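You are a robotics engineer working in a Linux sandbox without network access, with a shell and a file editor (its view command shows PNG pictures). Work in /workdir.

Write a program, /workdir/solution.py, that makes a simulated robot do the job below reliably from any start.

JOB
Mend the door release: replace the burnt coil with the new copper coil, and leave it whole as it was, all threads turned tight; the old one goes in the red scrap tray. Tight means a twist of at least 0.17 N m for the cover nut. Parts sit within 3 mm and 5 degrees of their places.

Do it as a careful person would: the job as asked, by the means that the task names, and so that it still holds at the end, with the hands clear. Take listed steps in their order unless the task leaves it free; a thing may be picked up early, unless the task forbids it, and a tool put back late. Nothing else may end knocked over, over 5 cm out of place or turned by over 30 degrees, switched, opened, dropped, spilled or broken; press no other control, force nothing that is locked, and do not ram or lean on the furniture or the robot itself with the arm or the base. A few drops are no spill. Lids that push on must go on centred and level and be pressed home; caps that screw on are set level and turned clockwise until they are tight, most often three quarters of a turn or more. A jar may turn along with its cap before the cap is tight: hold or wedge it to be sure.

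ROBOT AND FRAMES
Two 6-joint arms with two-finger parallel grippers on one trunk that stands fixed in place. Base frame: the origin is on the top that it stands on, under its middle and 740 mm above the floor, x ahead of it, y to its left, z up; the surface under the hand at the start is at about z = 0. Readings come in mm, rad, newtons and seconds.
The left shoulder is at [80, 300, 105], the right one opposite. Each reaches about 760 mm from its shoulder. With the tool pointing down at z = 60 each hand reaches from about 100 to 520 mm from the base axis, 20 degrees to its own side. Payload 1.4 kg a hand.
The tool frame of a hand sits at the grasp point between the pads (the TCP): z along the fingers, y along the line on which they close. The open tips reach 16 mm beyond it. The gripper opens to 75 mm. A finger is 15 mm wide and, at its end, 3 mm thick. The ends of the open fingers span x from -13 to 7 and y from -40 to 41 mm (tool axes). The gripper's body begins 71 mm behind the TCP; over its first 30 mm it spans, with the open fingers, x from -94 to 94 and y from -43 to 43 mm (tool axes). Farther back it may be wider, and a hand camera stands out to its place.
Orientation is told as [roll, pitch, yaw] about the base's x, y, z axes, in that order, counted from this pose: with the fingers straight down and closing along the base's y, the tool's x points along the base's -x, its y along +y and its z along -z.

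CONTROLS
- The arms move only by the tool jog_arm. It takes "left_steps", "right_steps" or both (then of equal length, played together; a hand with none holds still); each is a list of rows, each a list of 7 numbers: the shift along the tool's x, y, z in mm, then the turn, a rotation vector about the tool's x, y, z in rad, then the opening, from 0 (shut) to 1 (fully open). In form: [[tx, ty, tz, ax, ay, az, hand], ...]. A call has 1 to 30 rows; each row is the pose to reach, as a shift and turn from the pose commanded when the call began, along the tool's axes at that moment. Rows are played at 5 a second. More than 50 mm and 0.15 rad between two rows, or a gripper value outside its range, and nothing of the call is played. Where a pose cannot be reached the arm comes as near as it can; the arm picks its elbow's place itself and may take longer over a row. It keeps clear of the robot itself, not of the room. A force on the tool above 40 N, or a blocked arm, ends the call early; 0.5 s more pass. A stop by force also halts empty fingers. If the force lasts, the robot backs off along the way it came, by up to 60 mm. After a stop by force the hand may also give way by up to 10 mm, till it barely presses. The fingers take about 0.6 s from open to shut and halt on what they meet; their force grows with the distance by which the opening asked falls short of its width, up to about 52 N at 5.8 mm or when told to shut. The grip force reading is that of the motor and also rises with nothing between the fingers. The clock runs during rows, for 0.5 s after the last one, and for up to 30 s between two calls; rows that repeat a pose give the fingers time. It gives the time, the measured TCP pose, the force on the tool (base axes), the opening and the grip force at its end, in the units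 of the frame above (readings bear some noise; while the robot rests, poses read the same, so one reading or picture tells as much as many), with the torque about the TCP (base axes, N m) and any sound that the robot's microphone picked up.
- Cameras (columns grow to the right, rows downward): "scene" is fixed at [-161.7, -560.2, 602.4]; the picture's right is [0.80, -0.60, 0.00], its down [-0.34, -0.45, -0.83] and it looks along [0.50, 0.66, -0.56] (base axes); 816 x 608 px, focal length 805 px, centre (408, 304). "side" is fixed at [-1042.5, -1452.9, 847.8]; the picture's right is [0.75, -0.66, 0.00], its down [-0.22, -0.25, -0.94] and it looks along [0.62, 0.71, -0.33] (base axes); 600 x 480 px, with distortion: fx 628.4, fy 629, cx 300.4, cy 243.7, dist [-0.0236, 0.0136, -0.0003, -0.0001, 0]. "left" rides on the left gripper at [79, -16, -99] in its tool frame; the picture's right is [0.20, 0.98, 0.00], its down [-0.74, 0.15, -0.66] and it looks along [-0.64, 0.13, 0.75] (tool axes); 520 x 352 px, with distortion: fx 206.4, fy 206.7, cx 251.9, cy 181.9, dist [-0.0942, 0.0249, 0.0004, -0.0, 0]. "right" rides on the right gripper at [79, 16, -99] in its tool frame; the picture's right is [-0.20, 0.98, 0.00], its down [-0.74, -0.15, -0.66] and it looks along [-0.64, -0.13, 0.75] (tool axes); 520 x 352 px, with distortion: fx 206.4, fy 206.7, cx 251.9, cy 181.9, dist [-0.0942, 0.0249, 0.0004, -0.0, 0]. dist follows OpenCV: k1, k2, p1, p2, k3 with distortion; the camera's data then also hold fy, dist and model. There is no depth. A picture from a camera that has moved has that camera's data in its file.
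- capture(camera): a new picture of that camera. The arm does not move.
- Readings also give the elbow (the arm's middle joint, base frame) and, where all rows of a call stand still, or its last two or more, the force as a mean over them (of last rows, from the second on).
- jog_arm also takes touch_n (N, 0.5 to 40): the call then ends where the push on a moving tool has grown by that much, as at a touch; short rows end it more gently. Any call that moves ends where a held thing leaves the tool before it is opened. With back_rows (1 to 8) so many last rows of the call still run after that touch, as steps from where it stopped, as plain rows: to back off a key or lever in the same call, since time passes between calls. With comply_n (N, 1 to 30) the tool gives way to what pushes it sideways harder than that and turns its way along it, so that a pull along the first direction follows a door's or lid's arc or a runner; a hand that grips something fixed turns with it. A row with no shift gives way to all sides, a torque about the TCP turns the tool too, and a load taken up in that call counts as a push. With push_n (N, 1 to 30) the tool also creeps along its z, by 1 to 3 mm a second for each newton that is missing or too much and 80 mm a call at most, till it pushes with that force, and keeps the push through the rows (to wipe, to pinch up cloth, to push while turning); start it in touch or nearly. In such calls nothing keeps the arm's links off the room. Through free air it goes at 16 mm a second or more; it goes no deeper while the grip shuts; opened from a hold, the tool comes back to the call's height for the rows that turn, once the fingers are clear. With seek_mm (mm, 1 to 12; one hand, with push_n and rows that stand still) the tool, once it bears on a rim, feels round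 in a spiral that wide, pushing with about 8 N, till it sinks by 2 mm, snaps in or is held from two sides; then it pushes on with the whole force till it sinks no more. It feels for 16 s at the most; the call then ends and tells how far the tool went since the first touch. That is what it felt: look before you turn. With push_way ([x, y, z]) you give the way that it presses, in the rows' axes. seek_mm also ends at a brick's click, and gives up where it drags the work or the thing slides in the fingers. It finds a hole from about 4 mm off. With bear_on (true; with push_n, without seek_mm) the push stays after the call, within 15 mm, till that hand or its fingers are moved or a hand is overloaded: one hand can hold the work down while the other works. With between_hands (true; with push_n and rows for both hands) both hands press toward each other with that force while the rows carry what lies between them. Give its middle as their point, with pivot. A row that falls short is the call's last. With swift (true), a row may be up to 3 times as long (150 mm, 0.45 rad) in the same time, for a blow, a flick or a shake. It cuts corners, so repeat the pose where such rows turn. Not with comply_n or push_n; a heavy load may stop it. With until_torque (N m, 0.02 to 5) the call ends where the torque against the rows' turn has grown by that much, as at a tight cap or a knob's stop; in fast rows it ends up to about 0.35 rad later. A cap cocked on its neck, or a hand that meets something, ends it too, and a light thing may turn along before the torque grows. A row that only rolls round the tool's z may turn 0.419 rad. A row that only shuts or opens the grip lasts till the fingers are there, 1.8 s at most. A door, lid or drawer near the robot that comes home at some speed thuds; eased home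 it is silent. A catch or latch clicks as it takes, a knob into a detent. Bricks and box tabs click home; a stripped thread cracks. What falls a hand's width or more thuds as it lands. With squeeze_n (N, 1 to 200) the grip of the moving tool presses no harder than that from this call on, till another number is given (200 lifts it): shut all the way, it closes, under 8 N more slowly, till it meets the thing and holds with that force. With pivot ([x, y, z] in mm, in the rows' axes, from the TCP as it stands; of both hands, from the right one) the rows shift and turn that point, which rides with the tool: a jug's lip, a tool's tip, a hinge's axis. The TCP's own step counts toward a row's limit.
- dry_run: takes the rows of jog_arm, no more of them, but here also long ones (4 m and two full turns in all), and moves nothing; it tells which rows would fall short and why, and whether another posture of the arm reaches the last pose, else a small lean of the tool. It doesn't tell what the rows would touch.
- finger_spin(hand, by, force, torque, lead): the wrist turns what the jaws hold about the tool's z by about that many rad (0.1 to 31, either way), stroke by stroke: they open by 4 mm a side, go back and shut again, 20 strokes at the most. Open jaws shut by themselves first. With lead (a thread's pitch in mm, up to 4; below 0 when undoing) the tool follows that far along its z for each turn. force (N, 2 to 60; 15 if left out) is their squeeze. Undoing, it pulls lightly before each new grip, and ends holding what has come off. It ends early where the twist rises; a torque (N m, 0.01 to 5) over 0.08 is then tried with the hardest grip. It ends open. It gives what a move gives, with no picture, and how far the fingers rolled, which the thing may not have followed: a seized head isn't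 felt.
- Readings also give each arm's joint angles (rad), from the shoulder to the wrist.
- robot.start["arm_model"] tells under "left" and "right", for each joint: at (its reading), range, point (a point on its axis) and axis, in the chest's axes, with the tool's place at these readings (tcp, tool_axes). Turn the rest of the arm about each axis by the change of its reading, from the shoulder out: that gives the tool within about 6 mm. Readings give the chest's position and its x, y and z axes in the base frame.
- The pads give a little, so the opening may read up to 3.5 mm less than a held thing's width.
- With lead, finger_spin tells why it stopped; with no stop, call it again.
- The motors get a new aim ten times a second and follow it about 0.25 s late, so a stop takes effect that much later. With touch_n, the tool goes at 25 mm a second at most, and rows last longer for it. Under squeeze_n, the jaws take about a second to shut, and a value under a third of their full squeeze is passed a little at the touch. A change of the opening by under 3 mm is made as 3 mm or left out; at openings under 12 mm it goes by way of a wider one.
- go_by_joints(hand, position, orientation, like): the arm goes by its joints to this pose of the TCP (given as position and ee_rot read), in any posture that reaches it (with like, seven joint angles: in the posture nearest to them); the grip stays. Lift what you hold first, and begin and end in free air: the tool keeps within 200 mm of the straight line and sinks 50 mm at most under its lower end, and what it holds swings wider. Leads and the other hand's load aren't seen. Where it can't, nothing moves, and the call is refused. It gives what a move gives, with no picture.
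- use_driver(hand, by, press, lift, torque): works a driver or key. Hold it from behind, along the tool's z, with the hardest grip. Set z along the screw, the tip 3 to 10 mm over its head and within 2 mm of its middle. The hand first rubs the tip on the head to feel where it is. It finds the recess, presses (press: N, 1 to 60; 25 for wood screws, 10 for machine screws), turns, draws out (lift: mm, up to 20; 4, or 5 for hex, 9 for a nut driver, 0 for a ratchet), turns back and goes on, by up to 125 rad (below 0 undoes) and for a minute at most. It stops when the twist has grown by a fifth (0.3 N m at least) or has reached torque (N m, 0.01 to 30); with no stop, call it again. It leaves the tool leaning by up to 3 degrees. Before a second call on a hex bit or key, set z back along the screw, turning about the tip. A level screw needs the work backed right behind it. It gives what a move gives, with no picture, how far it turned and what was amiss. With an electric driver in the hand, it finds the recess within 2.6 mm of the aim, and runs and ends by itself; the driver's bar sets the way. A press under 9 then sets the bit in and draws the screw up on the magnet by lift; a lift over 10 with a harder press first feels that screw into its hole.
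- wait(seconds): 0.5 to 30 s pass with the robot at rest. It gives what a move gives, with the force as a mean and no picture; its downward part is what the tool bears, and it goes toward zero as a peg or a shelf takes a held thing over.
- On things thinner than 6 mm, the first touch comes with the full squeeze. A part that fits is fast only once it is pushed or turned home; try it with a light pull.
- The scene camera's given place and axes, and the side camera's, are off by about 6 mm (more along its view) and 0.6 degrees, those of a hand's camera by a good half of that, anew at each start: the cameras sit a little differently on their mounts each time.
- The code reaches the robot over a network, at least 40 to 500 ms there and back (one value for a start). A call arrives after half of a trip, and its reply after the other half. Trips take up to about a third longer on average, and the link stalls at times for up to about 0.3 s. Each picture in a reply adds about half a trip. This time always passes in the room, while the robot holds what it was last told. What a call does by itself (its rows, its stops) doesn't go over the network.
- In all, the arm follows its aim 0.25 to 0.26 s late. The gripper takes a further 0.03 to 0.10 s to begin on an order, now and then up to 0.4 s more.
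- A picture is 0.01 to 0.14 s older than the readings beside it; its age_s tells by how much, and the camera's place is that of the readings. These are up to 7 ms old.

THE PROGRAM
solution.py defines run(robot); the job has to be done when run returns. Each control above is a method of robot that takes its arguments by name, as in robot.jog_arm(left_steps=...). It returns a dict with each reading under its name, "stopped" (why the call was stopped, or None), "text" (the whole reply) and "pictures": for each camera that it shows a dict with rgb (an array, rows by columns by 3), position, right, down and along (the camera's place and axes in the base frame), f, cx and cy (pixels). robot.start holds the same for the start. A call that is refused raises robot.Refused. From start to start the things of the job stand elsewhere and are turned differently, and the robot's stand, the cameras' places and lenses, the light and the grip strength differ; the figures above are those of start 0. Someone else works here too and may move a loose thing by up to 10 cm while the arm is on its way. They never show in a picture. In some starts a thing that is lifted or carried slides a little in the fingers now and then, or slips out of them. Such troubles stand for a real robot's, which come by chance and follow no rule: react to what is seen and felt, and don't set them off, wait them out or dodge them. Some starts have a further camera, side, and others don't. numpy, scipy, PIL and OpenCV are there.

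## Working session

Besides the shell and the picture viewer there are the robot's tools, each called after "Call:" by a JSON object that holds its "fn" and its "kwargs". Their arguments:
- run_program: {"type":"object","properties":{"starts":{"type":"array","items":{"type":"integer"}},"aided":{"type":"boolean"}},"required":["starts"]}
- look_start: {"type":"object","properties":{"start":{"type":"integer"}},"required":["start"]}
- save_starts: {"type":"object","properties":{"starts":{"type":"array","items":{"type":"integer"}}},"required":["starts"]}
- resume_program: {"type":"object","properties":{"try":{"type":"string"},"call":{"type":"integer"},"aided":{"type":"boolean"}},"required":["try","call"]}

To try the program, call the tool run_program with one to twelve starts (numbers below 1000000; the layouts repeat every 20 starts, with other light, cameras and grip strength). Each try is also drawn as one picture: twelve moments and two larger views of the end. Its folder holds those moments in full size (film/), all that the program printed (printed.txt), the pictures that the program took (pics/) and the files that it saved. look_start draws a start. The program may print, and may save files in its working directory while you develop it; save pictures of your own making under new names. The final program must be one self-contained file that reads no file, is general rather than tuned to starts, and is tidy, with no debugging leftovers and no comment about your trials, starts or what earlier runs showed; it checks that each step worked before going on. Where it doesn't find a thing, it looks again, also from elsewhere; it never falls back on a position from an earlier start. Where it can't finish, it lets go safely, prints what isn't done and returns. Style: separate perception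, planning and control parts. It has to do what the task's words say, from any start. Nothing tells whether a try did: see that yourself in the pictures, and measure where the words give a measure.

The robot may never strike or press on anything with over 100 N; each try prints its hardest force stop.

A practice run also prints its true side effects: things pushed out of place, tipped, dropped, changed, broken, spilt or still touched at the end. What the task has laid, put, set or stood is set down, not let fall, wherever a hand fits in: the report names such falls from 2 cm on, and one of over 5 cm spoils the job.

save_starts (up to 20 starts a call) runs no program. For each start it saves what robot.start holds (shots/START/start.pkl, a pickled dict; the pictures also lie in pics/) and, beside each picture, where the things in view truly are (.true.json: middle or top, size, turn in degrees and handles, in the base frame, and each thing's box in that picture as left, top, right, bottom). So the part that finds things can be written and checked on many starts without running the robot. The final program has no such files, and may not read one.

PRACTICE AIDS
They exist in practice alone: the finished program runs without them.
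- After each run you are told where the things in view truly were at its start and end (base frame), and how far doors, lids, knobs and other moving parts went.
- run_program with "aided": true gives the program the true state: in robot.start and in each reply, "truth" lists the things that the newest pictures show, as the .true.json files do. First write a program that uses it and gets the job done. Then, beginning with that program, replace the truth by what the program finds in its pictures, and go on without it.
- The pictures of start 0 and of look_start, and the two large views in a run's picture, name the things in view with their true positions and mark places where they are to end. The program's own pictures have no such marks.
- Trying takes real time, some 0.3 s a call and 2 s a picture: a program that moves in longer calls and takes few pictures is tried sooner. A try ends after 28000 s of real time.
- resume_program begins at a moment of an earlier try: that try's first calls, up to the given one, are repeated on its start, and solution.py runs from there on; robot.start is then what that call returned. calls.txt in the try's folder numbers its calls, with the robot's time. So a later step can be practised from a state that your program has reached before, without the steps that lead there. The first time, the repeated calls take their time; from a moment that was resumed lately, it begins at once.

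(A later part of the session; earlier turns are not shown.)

View /workdir/dev/a.png

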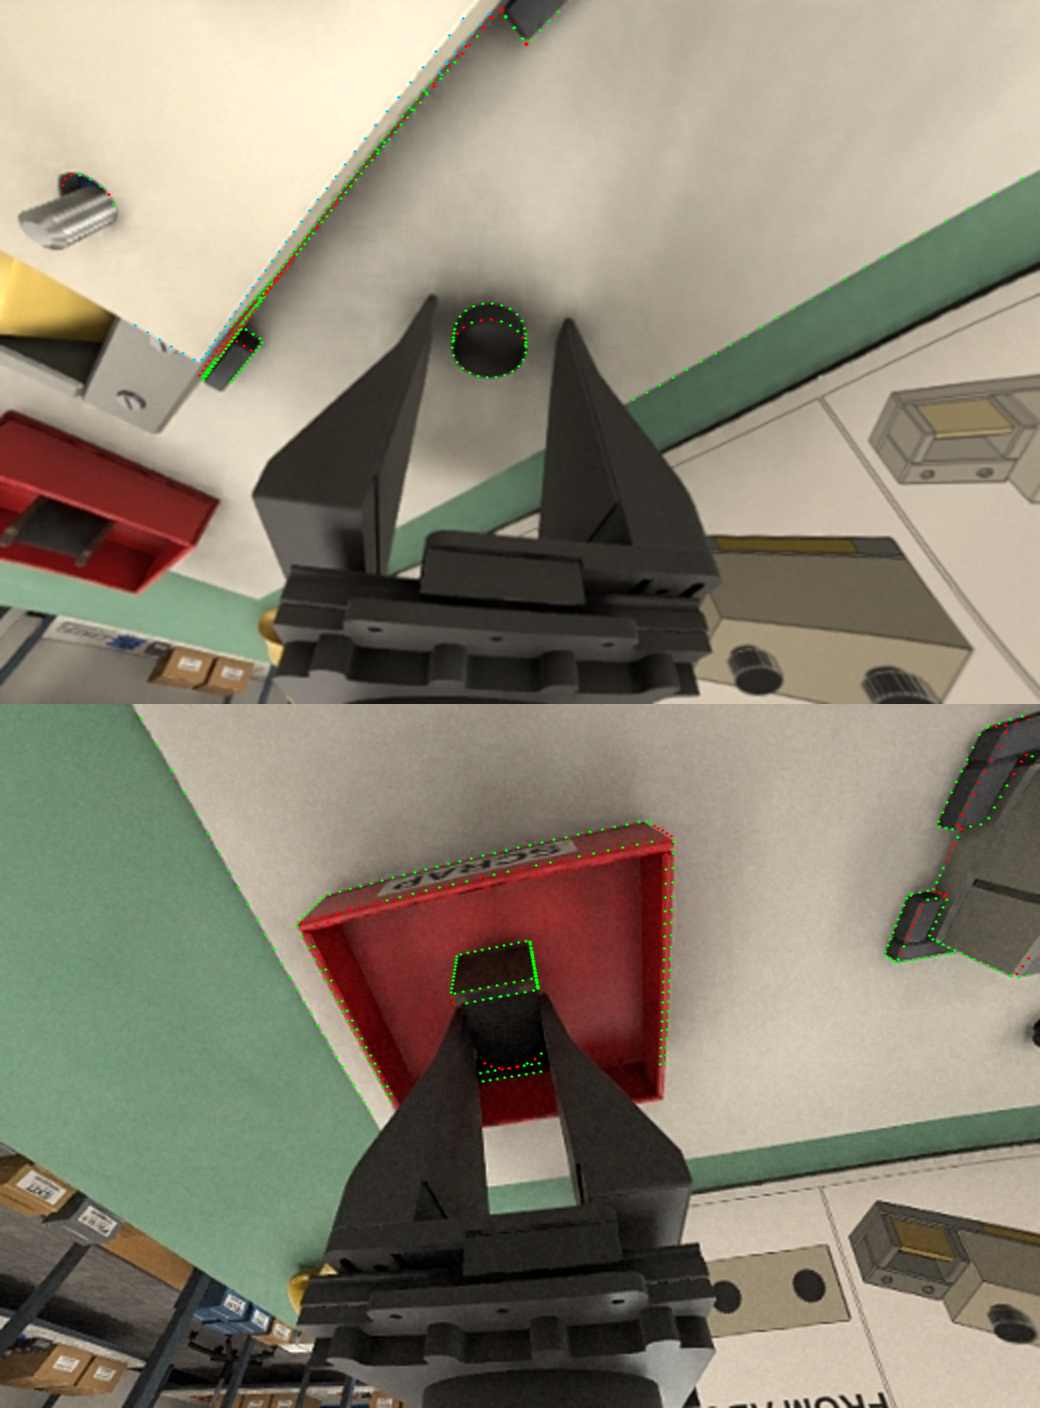

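```bash
cd /workdir; ls; ls dev | head -100; wc -l src/*; cmp solution.py dev/core027.py; cmp dev/core.py dev/core031.py
```

```text
build.sh
dev
pics
runs
shots
solution.py
src
start0
D.pkl
D2.pkl
D3.pkl
F.pkl
__pycache__
a.png
armdev.py
b.png
ba.py
c.png
core.py
core024.py
core026.py
core027.py
core029.py
core031.py
dev2.py
dims.pkl
dims.py
dry.pkl
ed.py
ends.py
inc.sh
ins.py
kin.py
kin1.pkl
loc.py
mk.py
model.py
mont.py
pp.py
prs.py
raw.py
reach.py
sheet.py
sheet0.png
sheet1.png
show.py
solution_torque.py
solution_wrap.py
src_024
src_026
src_027
src_029
t1.py
t10.py
t11.py
t12.py
t13.py
t14.py
t15.py
t16.py
t2.py
t3.py
t30.py
t4.py
t40.py
t41.py
t42.py
t43.py
t44.py
t45.py
t46.py
t5.py
t50.py
t51.py
t52.py
t53.py
t54.py
t55.py
t56.py
t57.py
t6.py
t7.py
t8.py
t9.py
tr.sh
trk.py
ts.sh
tt.py
vis.py
wrap.py
  124 src/1_geometry.py
  322 src/2_things.py
  561 src/3_perception.py
  372 src/4_planning.py
  188 src/5_control.py
  465 src/6_job.py
 2032 total
```

```bash
cd /workdir; cat src/3_perception.py
```

```text
# ------------------------------------------------------------------------------------------------
# Perception
# ------------------------------------------------------------------------------------------------

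POOR_FIT, GOOD_FIT, SURE_FIT = 0.25, 0.45, 0.55
SLIDE = variance(6, 0.3, 6, 0.01, 0.15, 0.01)
SAMPLES = np.random.default_rng(0).standard_normal((900, 6))


class Picture:
    """A hand camera's picture with its lens model."""

    def __init__(self, shot):
        self.rgb = np.asarray(shot['rgb'], np.float32)
        self.size = np.array(self.rgb.shape[1::-1])
        self.focal = np.array([shot['f'], shot.get('fy', shot['f'])])
        self.centre = np.array([shot['cx'], shot['cy']]) - 0.5
        self.distortion = np.array(shot.get('dist', np.zeros(5)), float)
        self._gradients = {}

    def pixels(self, points):
        flat = points[..., :2] / np.maximum(points[..., 2:], 1e-3)
        x, y = flat[..., :1], flat[..., 1:]
        r2 = np.minimum(x * x + y * y, 9)
        k1, k2, p1, p2, k3 = self.distortion
        skew = np.concatenate([2 * p1 * x * y + p2 * (r2 + 2 * x * x),
                               2 * p2 * x * y + p1 * (r2 + 2 * y * y)], -1)
        return (flat * (1 + r2 * (k1 + r2 * (k2 + r2 * k3))) + skew) * self.focal + self.centre

    def shows(self, points):
        pixels = self.pixels(points)
        return (points[..., 2] > 15) & ((pixels > 3) & (pixels < self.size - 4)).all(-1)

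    def flow(self, frame, points):
        """How the pixels of points move with a small twist of their frame (n x 2 x 6)."""
        seen = transform(frame, points)
        pixels = self.pixels(seen)
        shift = np.stack([self.pixels(seen + 0.05 * axis) - pixels for axis in frame[:3, :3].T], -1)
        return np.concatenate([shift, np.cross(points[:, None], shift)], -1) / 0.05

    def rays(self, pixels):
        flat = cv2.undistortPoints(((pixels - self.centre) / self.focal)[:, None], np.eye(3),
                                   self.distortion)[:, 0]
        rays = np.c_[flat, np.ones(len(flat))]
        return rays / np.linalg.norm(rays, axis=1)[:, None]

    def tones(self):
        """The logarithms of its colours, judged against its pale surfaces."""
        soft = cv2.GaussianBlur(self.rgb, (0, 0), 0.8) + 8
        light = soft.mean(2)
        pale = (soft.max(2) < 1.45 * soft.min(2)) & (light > np.percentile(light, 60))
        return np.log(soft / (np.median(soft[pale], 0) if pale.any() else np.array(BOARD, float)))

    def colours(self, pixels):
        pixels = pixels.astype(np.float32)
        return cv2.remap(self.rgb, pixels[..., 0], pixels[..., 1], cv2.INTER_LINEAR,
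                         borderMode=cv2.BORDER_REPLICATE)

    def gradients(self, pixels, blur):
        """The relative gradients of the three colours along both picture axes."""
        if blur not in self._gradients:
            soft = cv2.GaussianBlur(self.rgb, (0, 0), blur)
            both = np.dstack([cv2.Sobel(soft, cv2.CV_32F, 1, 0), cv2.Sobel(soft, cv2.CV_32F, 0, 1)])
            both *= 2.5 * blur / 8 / (soft.mean(2, keepdims=True) + 10)
            both[[0, -1]], both[:, [0, -1]] = 0, 0
            self._gradients[blur] = both
        index = np.clip(np.rint(pixels), 0, self.size - 1).astype(int)
        return self._gradients[blur][index[..., 1], index[..., 0]]


class Layer:
    """Solids as a picture should show them, at `pose` in the camera's frame.

    `cov` is how far they may be off by themselves; if they ride with the camera, its own error
    does not move them.
    """

    def __init__(self, solids, expected, cov=None, rides=False):
        self.solids, self.expected, self.pose, self.rides = solids, expected, expected, rides
        self.cov = np.zeros((6, 6)) if cov is None else cov
        self.offset, self.fitted_cov = np.zeros(6), self.cov
        self.edges, self.found, self.sought = None, 0.0, 0.0

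    def shift(self, camera):
        base = self.expected if self.rides else twist(camera) @ self.expected
        self.pose = base @ twist(self.offset)

    @property
    def quality(self):
        """The share of its edges that were found in the picture."""
        return self.found / (self.sought + 3)


def cast(layers, rays, up):
    """Depth, shaded colour, trust and a label of the first face on each ray."""
    count = len(rays)
    depth, colour = np.full(count, np.inf), np.zeros((count, 3))
    trust, label = np.full(count, -1.0), np.zeros((count, 3))
    for layer in layers:
        axes = layer.pose[:3, :3]
        eye, local = -axes.T @ layer.pose[:3, 3], rays @ axes
        for solid in layer.solids:
            toward = solid.middle - eye
            along = local @ toward
            near = np.flatnonzero((toward @ toward - along ** 2 < solid.radius ** 2)
                                  & (along > -solid.radius))
            if len(near):
                distance, face = solid.hit(eye, local[near])
                first = distance < depth[near]
                near, normals = near[first], solid.normals[face[first]] @ axes.T
                depth[near], trust[near], label[near] = distance[first], solid.trust, normals
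                colour[near] = solid.colour * (0.68 + 0.32 * np.clip(normals @ up, -0.5, 1))[:, None]
    return depth, colour, trust, label


class Edges:
    """The points on a layer's edges that should be visible, and the contrast expected there.

    Between two pale faces, the light decides which is the brighter, so either way counts.
    """

    def __init__(self, picture, layer, layers, up):
        frame = layer.pose
        eye = inverse(frame)[:3, 3]
        facing = [(solid, solid.edges_facing(eye)) for solid in layer.solids]
        points = np.vstack([solid.points[chosen] for solid, chosen in facing])
        strides = np.vstack([solid.strides[chosen] for solid, chosen in facing]) @ frame[:3, :3].T
        trust = np.concatenate([np.full(chosen.sum(), solid.trust) for solid, chosen in facing])
        inside = picture.shows(transform(frame, points))
        points, strides, trust = points[inside], strides[inside], trust[inside]

        seen = transform(frame, points)
        pixels, distance = picture.pixels(seen), np.linalg.norm(seen, axis=1)
        rays = seen / distance[:, None]
        aside = np.cross(rays, strides)
        aside /= np.linalg.norm(aside, axis=1)[:, None] + 1e-9
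        along = (picture.pixels(seen + 0.1 * strides) - pixels) * 10
        length = np.linalg.norm(along, axis=1) + 1e-9
        along /= length[:, None]

        probe = aside * 1.3 / picture.focal[0]
        hits = cast(layers, np.vstack([rays, rays + probe, rays - probe]), up)
        depth, colour, borders, label = (np.split(values, 3) for values in hits)
        step = (colour[1] - colour[2]) / ((colour[1] + colour[2]).mean(1, keepdims=True) / 2 + 10)
        contrast = np.linalg.norm(step, axis=1) / np.sqrt(3)
        parted = ((np.abs(label[1] - label[2]).sum(1) > 0.8)
                  | (np.abs(1 / depth[1] - 1 / depth[2]) * distance ** 2 > 6))
        pale = parted & (np.minimum(colour[1].min(1), colour[2].min(1)) > 105) & (trust == 1)
        step[pale], contrast[pale] = 1, 0.2
        keep = ((depth[0] > distance - 0.7) & (borders[1] >= 0) & (borders[2] >= 0)
                & (contrast > 0.18))

        self.points, self.pixels, self.along = points[keep], pixels[keep], along[keep]
        self.across = np.c_[-self.along[:, 1], self.along[:, 0]]
        self.mix = step[keep] / np.abs(step[keep]).sum(1, keepdims=True)
        self.contrast, self.pale = contrast[keep], pale[keep]
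        self.weight = (np.minimum(1, length / 3) * trust * np.clip(contrast / 0.6, 0.4, 1))[keep]

    def __len__(self):
        return len(self.points)

    def score(self, picture, pixels, blur, chosen=slice(None)):
        """How much edge the picture holds at each of several placements of the points."""
        gradients = picture.gradients(pixels, blur)
        mix = self.mix[chosen, None]
        across, along = (np.einsum('hnk,nk->hn', gradients,
                                   (way[chosen, :, None] * mix).reshape(-1, 6).astype(np.float32))
                         for way in (self.across, self.along))
        strength = np.where(self.pale[chosen], np.abs(across), across) - np.abs(along)
        return np.clip(strength / (0.6 * self.contrast[chosen]), 0, 1) @ self.weight[chosen]

    def match(self, picture, reach):
        """The three best edges in the picture across each point: their offsets and strengths."""
        steps = np.arange(-reach - 1.5, reach + 1.51, 0.5)
        line = self.pixels[:, None] + steps[:, None] * self.across[:, None]
        profile = sum(picture.colours(line + k * self.along[:, None]) for k in (-1, 0, 1)) / 3
        signal, light = (profile * self.mix[:, None]).sum(2), profile.mean(2)
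        slope = signal[:, 3:] - signal[:, :-3]
        slope[self.pale] = np.abs(slope[self.pale])
        strength = slope / ((light[:, 3:] + light[:, :-3]) / 2 + 10) / self.contrast[:, None]
        is_peak = (slope[:, 1:-1] >= slope[:, :-2]) & (slope[:, 1:-1] > slope[:, 2:])
        peaks = np.where(is_peak, strength[:, 1:-1], 0)
        best, rows = np.argsort(-peaks, 1)[:, :3], np.arange(len(self))[:, None]
        before, at, after = (slope[rows, best + k] for k in range(3))
        fine = np.clip(0.5 * (before - after) / np.minimum(before - 2 * at + after, -1e-6), -.5, .5)
        offsets = steps[best + 1] + 0.75 + 0.5 * fine
        return offsets, np.clip((peaks[rows, best] - 0.08) / 0.22, 0, 1)


def best_guess(picture, groups, cov):
    """Samples twists from `cov`, coarse to fine, for the one that lays edges best on the picture.

    Each group is a set of edges with the flow of their pixels under the twist.
    """
    root, total = matrix_root(cov), sum(len(edges) for edges, _ in groups)
    if not total:
        return np.zeros(6)
    thin = slice(None, None, 1 + total // 260)
    groups = [(edges, flow[thin] @ root) for edges, flow in groups if len(edges)]
    spread = np.sqrt(np.median(np.concatenate([(flow ** 2).sum((1, 2)) for _, flow in groups])))
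    best, scatter = np.zeros(6), np.eye(6) * 1.2
    for blur in [blur for blur in (4.0, 2.5, 1.5) if blur < spread]:
        trials = np.vstack([best, best + SAMPLES @ scatter.T])
        score = sum(edges.score(picture, edges.pixels[thin] + np.einsum('nik,hk->hni', flow, trials),
                                blur, thin) for edges, flow in groups)
        order = np.argsort(0.4 * (trials ** 2).sum(1) - score * thin.step)
        best = trials[order[0]]
        scatter = matrix_root(np.cov(trials[order[:25]].T) * 0.6)
    return root @ best


def align(picture, layers, up, camera_cov=None, screens=()):
    """Fits the camera's error and each layer's own to the picture's edges, all together.

    Returns the twist of the scene in the camera's frame and its covariance. `screens` are further
    layers that only hide things or stand behind them.
    """
    camera_cov = np.zeros((6, 6)) if camera_cov is None else camera_cov
    roots = [matrix_root(camera_cov)] + [matrix_root(layer.cov) for layer in layers]
    state = np.zeros((len(roots), 6))

    def place():
        for layer, root, own in zip(layers, roots[1:], state[1:]):
            layer.offset = root @ own
            layer.shift(roots[0] @ state[0])

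    def trace():
        place()
        for layer in layers:
            layer.edges = Edges(picture, layer, layers + list(screens), up)

    def guess(index, groups):
        cov = roots[index] @ roots[index].T
        state[index] = np.linalg.lstsq(roots[index], best_guess(picture, groups, cov), 1e-7)[0]

    if camera_cov.any():
        trace()
        guess(0, [(layer.edges, picture.flow(np.eye(4), transform(layer.pose, layer.edges.points)))
                  for layer in layers if not layer.rides])
    trace()
    for index, layer in enumerate(layers, 1):
        guess(index, [(layer.edges, picture.flow(layer.pose, layer.edges.points))])

    for reach in (4.0, 2.0):
        trace()
        matches = [layer.edges.match(picture, reach) if len(layer.edges) else None
                   for layer in layers]
        for scale in np.geomspace(0.7 * reach, 0.2 * reach + 0.3, 4):
            normal, pull = np.eye(state.size), -state.ravel()
            for index, (layer, match) in enumerate(zip(layers, matches), 1):
                layer.found = layer.sought = 0.0
                if match is None:
                    continue
                edges, (offsets, strengths) = layer.edges, match
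                moved = picture.pixels(transform(layer.pose, edges.points)) - edges.pixels
                misses = offsets - (moved * edges.across).sum(1)[:, None]
                belief = strengths / (1 + (misses / scale) ** 2) ** 2
                pick = np.arange(len(edges)), belief.argmax(1)
                miss, weight = misses[pick], belief[pick] * edges.weight / max(scale, 0.8) ** 2
                own = np.einsum('ni,nik->nk', edges.across, picture.flow(layer.pose, edges.points))
                shared = own @ adjoint(inverse(layer.pose)) * (not layer.rides)
                slopes = np.hstack([shared @ roots[0], own @ roots[index]])
                columns = np.r_[:6, 6 * index:6 * index + 6]
                normal[np.ix_(columns, columns)] += slopes.T @ (slopes * weight[:, None])
                pull[columns] += slopes.T @ (weight * miss)
                layer.found = (strengths[pick] * (np.abs(miss) < 1)) @ edges.weight
                layer.sought = edges.weight.sum()
            state += np.linalg.solve(normal, pull).reshape(-1, 6)
            place()

    fitted = np.linalg.inv(normal)
    covs = [root @ fitted[6 * i:6 * i + 6, 6 * i:6 * i + 6] @ root.T for i, root in enumerate(roots)]
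    for layer, cov in zip(layers, covs[1:]):
        layer.fitted_cov = cov
    return roots[0] @ state[0], covs[0]


class View:
    """A picture in which a thing made of `solids` is sought; the first of them is its core.

    `ground` is the frame of its poses in the camera's, and `screens` are the layers of all else.
    """

    SHIFTS = np.c_[grid(*[np.arange(-21, 22, 3.0)] * 2), np.zeros(225)]

    def __init__(self, picture, ground, solids, screens):
        self.picture, self.ground, self.solids, self.screens = picture, ground, solids, screens
        self.up, self.tones, body = ground[:3, 2], picture.tones(), solids[0]
        self.core = body.middle + 0.6 * (body.corners[::1 + len(body.corners) // 12] - body.middle)
        self.pixels = grid(*(np.arange(1, size, 2) for size in picture.size))
        self.rays = picture.rays(self.pixels)
        self.depth, colours, trust, _ = cast(screens, self.rays, self.up)
        self.unexplained = self.misfit(self.pixels, colours) * (trust >= 0)

    def misfit(self, pixels, colours):
        """From 0 to 1, how unlike these colours the picture is at these pixels."""
        index = np.clip(np.rint(pixels), 0, self.picture.size - 1).astype(int)
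        wanted = np.log((colours + 8) / np.add(BOARD, 8))
        error = self.tones[index[..., 1], index[..., 0]] - wanted
        hue, vividness = (np.linalg.norm(logs - logs.mean(-1, keepdims=True), axis=-1)
                          for logs in (error, wanted))
        excess = np.maximum(np.abs(error.mean(-1)) / 0.7, hue / (0.22 + 0.35 * vividness))
        return np.clip((excess - 0.6) / 0.8, 0, 1)

    def likely_shifts(self, frame):
        """The shifts of the thing from `frame` at which the picture has the colours of its core."""
        points = transform(self.ground, transform(frame, self.core) + self.SHIFTS[:, None])
        shown = self.picture.shows(points)
        if not shown.any():
            return self.SHIFTS[:0]
        rays = points[len(points) // 2]
        rays = rays / np.linalg.norm(rays, axis=1)[:, None]
        colours = cast([Layer(self.solids, self.ground @ frame)], rays, self.up)[1]
        alike = shown & (self.misfit(self.picture.pixels(points), colours) < 0.5)
        return self.SHIFTS[alike.mean(1) > 0.4]

    def gain(self, frame):
        """How much better the picture's colours are explained with the thing at `frame`.

        Pale faces earn little, as a shadow on the board looks the same.
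        """
        seen = transform(self.ground @ frame, np.vstack([solid.corners for solid in self.solids]))
        seen /= np.linalg.norm(seen, axis=1)[:, None]
        toward = seen.mean(0)
        near = np.flatnonzero(self.rays @ toward > (seen @ toward).min())
        depth, colours, _, _ = cast([Layer(self.solids, self.ground @ frame)], self.rays[near], self.up)
        front = depth < self.depth[near]
        near, colours = near[front], colours[front]
        gains = self.unexplained[near] - self.misfit(self.pixels[near], colours)
        return gains @ np.where((colours.min(1) > 80) & (gains > 0), 0.02, 0.2)

    def sweep(self, places, attitudes, count):
        """The best poses, by edges and colours, in one of `attitudes` near one of `places`."""
        results = []
        for place, attitude in itertools.product(places, attitudes):
            frame = level(*place) @ attitude
            shifts = self.likely_shifts(frame)
            if not len(shifts):
                continue
            layer = Layer(self.solids, self.ground @ frame)
            edges = Edges(self.picture, layer, [layer] + self.screens, self.up)
            if edges.weight.sum() < 5:
                continue
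            thin = slice(None, None, 1 + len(edges) // 120)
            points = transform(self.ground, transform(frame, edges.points[thin]) + shifts[:, None])
            score = edges.score(self.picture, self.picture.pixels(points), 1.5, thin)
            evidence = (score.max() - 0.35 * edges.weight[thin].sum()) * thin.step
            frame = level(*shifts[score.argmax()]) @ frame
            results.append((evidence + self.gain(frame), frame))
        return [frame for _, frame in sorted(results, key=lambda result: -result[0])[:count]]

    def fit(self, frame, cov):
        """Fits the thing near `frame`. Returns its pose and its layer."""
        layer = Layer(self.solids, self.ground @ frame, cov)
        align(self.picture, [layer], self.up, screens=self.screens)
        return frame @ twist(layer.offset), layer


class Sighting:
    """A part fitted to some views from a guess, lying `flat` or propped up, and how well it fits."""

    def __init__(self, views, part, guess, flat, doubts=(2.2,)):
        looseness = part.looseness(guess, flat)
        for doubt in doubts:
            cov = looseness * doubt ** 2
            for view in views:
                guess, layer = view.fit(guess, cov)
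                cov = 3 * layer.fitted_cov + 0.5 * looseness
        frames, layers = zip(*(view.fit(guess, 0.6 * looseness) for view in views))
        gain = sum(view.gain(frame) for view, frame in zip(views, frames))
        self.pose, self.flat = frames[0], flat
        self.evidence = gain + sum(layer.found - 0.4 * layer.sought for layer in layers)
        self.quality = np.mean([layer.quality for layer in layers])
        self.rank = self.evidence - 0.1 * abs(self.evidence) * (not flat)
        self.sure = self.quality > SURE_FIT and self.evidence > 10 * len(views)


def best_of(sightings):
    return max(sightings, key=lambda sighting: sighting.rank, default=None)


def locate_upright(view, part, places):
    """The best sighting of a part that stands on its foot near one of `places`, or None."""
    return best_of(Sighting([view], part, frame, True)
                   for frame in view.sweep(places, part.attitudes([UPRIGHT]), 4))


def locate(views, part, places, terrain, guesses=()):
    """The best sighting of a part that has fallen near one of `places`, or None.

    It lies flat on one of its faces, unless the `terrain` has something there to prop it up.
    """
    def propped(frame):
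        return terrain.tops(transform(frame, part.outline), 3).max() > BOARD_TOP

    def flat(frame):
        floor = max(0, terrain.tops(transform(frame, [part.middle]), 0).max())
        return Sighting(views, part, part.resting(frame, floor), True)

    guesses = list(guesses)
    for rest, spots in itertools.product(part.rests, (places, terrain.perches(places))):
        guesses += views[0].sweep(spots, part.attitudes([rest]), 3)
    sightings = [flat(frame) for frame in guesses]
    sightings += [Sighting(views, part, frame, False, (5, 2.5)) for frame in guesses if propped(frame)]
    for number, sample in enumerate(SAMPLES[:30] if sightings else ()):
        leaders = sorted(sightings, key=lambda sighting: -sighting.rank)[:3]
        frame = leaders[number % len(leaders)].pose
        frame = frame @ twist(4 * matrix_root(part.looseness(frame, False)) @ sample)
        free = propped(frame) and number % 4
        sightings.append(Sighting(views, part, frame, False, (4, 2.2)) if free else flat(frame))
    return best_of(sighting for sighting in sightings if sighting.flat or propped(sighting.pose))


class Eye:
    """A hand's camera, and a Kalman filter on where that hand truly is.

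    Its state is the steady error of each joint's reading, the play that changes as the joints
    move, and the error of the bench's pose in the robot's frame.
    """

    OFFSET = variance(0.012, 0.015, 0.02, 0.04, 0.04, 0.04)
    PLAY = variance(0.004, 0.004, 0.004, 0.005, 0.005, 0.005)
    BENCH = variance(15, 15, 2, 0.002, 0.002, 0.06)
    FIT = variance(0.15, 0.15, 0.15, 0.001, 0.001, 0.001)

    def __init__(self, chain, mount, q):
        self.chain, self.mount, self.last_q = chain, mount, q
        self.forget_bench()

    def forget_bench(self):
        self.bench, self.bench_found, self.misses = np.eye(4), False, 0
        self.offset, self.play = np.zeros(6), np.zeros(6)
        self.cov = np.kron(np.diag([1, 0, 0]), self.OFFSET) + np.kron(np.diag([0, 1, 0]), self.PLAY)
        self.cov[12:, 12:] = self.BENCH

    def hand(self, q):
        """The hand's true pose on the bench at these joint readings."""
        return inverse(self.bench) @ self.chain.forward(q + self.offset + self.play)[0]

    def calibrate(self, picture, opening):
        """Finds the camera's place on the hand from the outline of the open fingers."""
        hand = inverse(self.mount)
        fingers = Layer(gripper_solids(opening), hand, rides=False)
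        backdrop = [box((-900, 900), (-900, 900), (-61, -60), (255, 255, 255), trust=0),
                    box((199, 200), (-900, 900), (-900, 900), (255, 255, 255), trust=0)]
        align(picture, [fingers], hand[:3, 2], variance(3, 3, 3, 0.003, 0.003, 0.003),
              [Layer(backdrop, hand)])
        if fingers.quality > GOOD_FIT:
            self.mount = inverse(fingers.pose)
        return fingers.quality > GOOD_FIT

    def find_bench(self, picture, q, opening, world):
        """Finds the release with no earlier knowledge of where it stands."""
        ground = inverse(self.hand(q) @ self.mount)
        table = Layer([box((-900, 900), (-900, 900), (0, BOARD_TOP), BOARD, trust=0)], ground)
        release = [solid.moved(part.pose) for part in world.standing() if part.place == 'mounted'
                   for solid in part.solids] + world.bench[2:]
        view = View(picture, ground, release, [table, self._gripper(opening)])
        places = np.c_[grid(np.arange(160, 470, 42), np.arange(-252, 260, 42)), np.zeros(104)]
        trials = []
        for bench in view.sweep(places, [level(yaw=yaw) for yaw in spaced(-0.28, 0.28, 0.07)], 5):
            self.bench = bench
            found, sought = self._support(self._fit(picture, q, opening, world, 1.0)[0])
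            trials.append((found / (sought + 10), bench))
        support, self.bench = max(trials, key=lambda trial: trial[0], default=(0.0, self.bench))
        self.bench_found = support > GOOD_FIT and self.observe(picture, q, opening, world) is not None
        if not self.bench_found:
            self.forget_bench()
        return self.bench_found

    def observe(self, picture, q, opening, world):
        """Updates the hand and the parts in view. Returns the layer of each part, or None."""
        kept = 0.8 * np.exp(-np.abs(q - self.last_q) / 0.3)
        decay = np.r_[np.ones(6), kept, np.ones(6)]
        self.play, self.cov = self.play * kept, self.cov * np.outer(decay, decay)
        self.cov[6:12, 6:12] += self.PLAY * (1 - kept ** 2)
        self.cov[:6, :6] += np.diag(4e-6 * np.abs(q - self.last_q) + 1e-8)
        self.last_q = q
        for doubt in (1.0, 3.0):
            layers, camera, cov = self._fit(picture, q, opening, world, doubt)
            found, sought = self._support(layers)
            if found >= GOOD_FIT * (sought - 10):
                break
        else:
            self.misses += 1
            return None
        self.misses = 0
        self.cov[6:12, 6:12] += self.PLAY * (doubt ** 2 - 1)
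        self._absorb(q, layers['bench'].pose, cov + self.FIT)
        for part in world.held():
            layers[part] = self._recheck_held(picture, part, layers, opening)
        for part in world.standing() + world.held():
            if layers[part].quality > GOOD_FIT:
                part.pose = part.pose @ twist(layers[part].offset)
                part.cov = layers[part].fitted_cov
        return layers

    def view(self, picture, q, opening, world, part):
        """Makes ready to seek a part in a picture that has been observed."""
        ground = inverse(self.hand(q) @ self.mount)
        screens = [layer for other, layer in self._layers(ground, world).items() if other is not part]
        screens += [Layer([twin.shroud], ground @ twin.pose)
                    for twin in world.standing(part) if twin.name == part.name]
        screens += [Layer(board_rim(), ground), self._gripper(opening)]
        return View(picture, ground, part.solids, screens)

    def _gripper(self, opening):
        return Layer(gripper_solids(opening, swell=1.2, trust=-1), inverse(self.mount), rides=True)

    def _layers(self, ground, world):
        layers = {'bench': Layer(world.bench, ground)}
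        for part in world.standing():
            layers[part] = Layer(part.solids, ground @ part.pose, part.cov + part.drift)
        for part in world.held():
            layers[part] = Layer(part.solids, inverse(self.mount) @ part.pose, part.cov + part.drift,
                                 rides=True)
        return layers

    def _fit(self, picture, q, opening, world, doubt):
        layers = self._layers(inverse(self.hand(q) @ self.mount), world)
        cov = self.cov.copy()
        cov[6:12, 6:12] += self.PLAY * (doubt ** 2 - 1)
        effect = self._effect(q)
        return (layers, *align(picture, list(layers.values()), layers['bench'].pose[:3, 2],
                               effect @ cov @ effect.T, [self._gripper(opening)]))

    @staticmethod
    def _support(layers):
        """The edges found and sought on the standing things, but for loose ones that have gone."""
        fixed = [layer for part, layer in layers.items() if part == 'bench'
                 or part.place == 'mounted' or (not layer.rides and layer.quality > GOOD_FIT)]
        return sum(layer.found for layer in fixed), sum(layer.sought for layer in fixed)

    def _recheck_held(self, picture, part, layers, opening):
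        """Fits a held part again as if it had slid, and keeps that fit if it is clearly better."""
        steady = layers[part]
        slid = Layer(part.solids, steady.expected, in_axes(part.pose, SLIDE), rides=True)
        screens = [layer for layer in layers.values() if layer is not steady]
        align(picture, [slid], layers['bench'].pose[:3, 2],
              screens=screens + [self._gripper(opening)])
        return slid if slid.quality > steady.quality + 0.12 else steady

    def _effect(self, q):
        """How the state's errors twist the scene in the camera's frame."""
        hand, jacobian = self.chain.forward(q + self.offset + self.play)
        local = np.kron(np.eye(2), hand[:3, :3].T) @ jacobian
        joints = -adjoint(inverse(self.mount)) @ local
        return np.hstack([joints, joints, adjoint(inverse(hand @ self.mount) @ self.bench)])

    def _absorb(self, q, ground, cov):
        """Moves the state so that the bench lies at `ground` in the camera's frame."""
        effect = self._effect(q)
        expected = effect @ self.cov @ effect.T
        gain = self.cov @ effect.T @ np.linalg.inv(expected)
        for _ in range(3):
            change = gain @ untwist(ground @ self.hand(q) @ self.mount)
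            self.offset, self.play = self.offset + change[:6], self.play + change[6:12]
            self.bench = self.bench @ twist(change[12:])
        self.cov = self.cov - gain @ (expected - cov) @ gain.T
```

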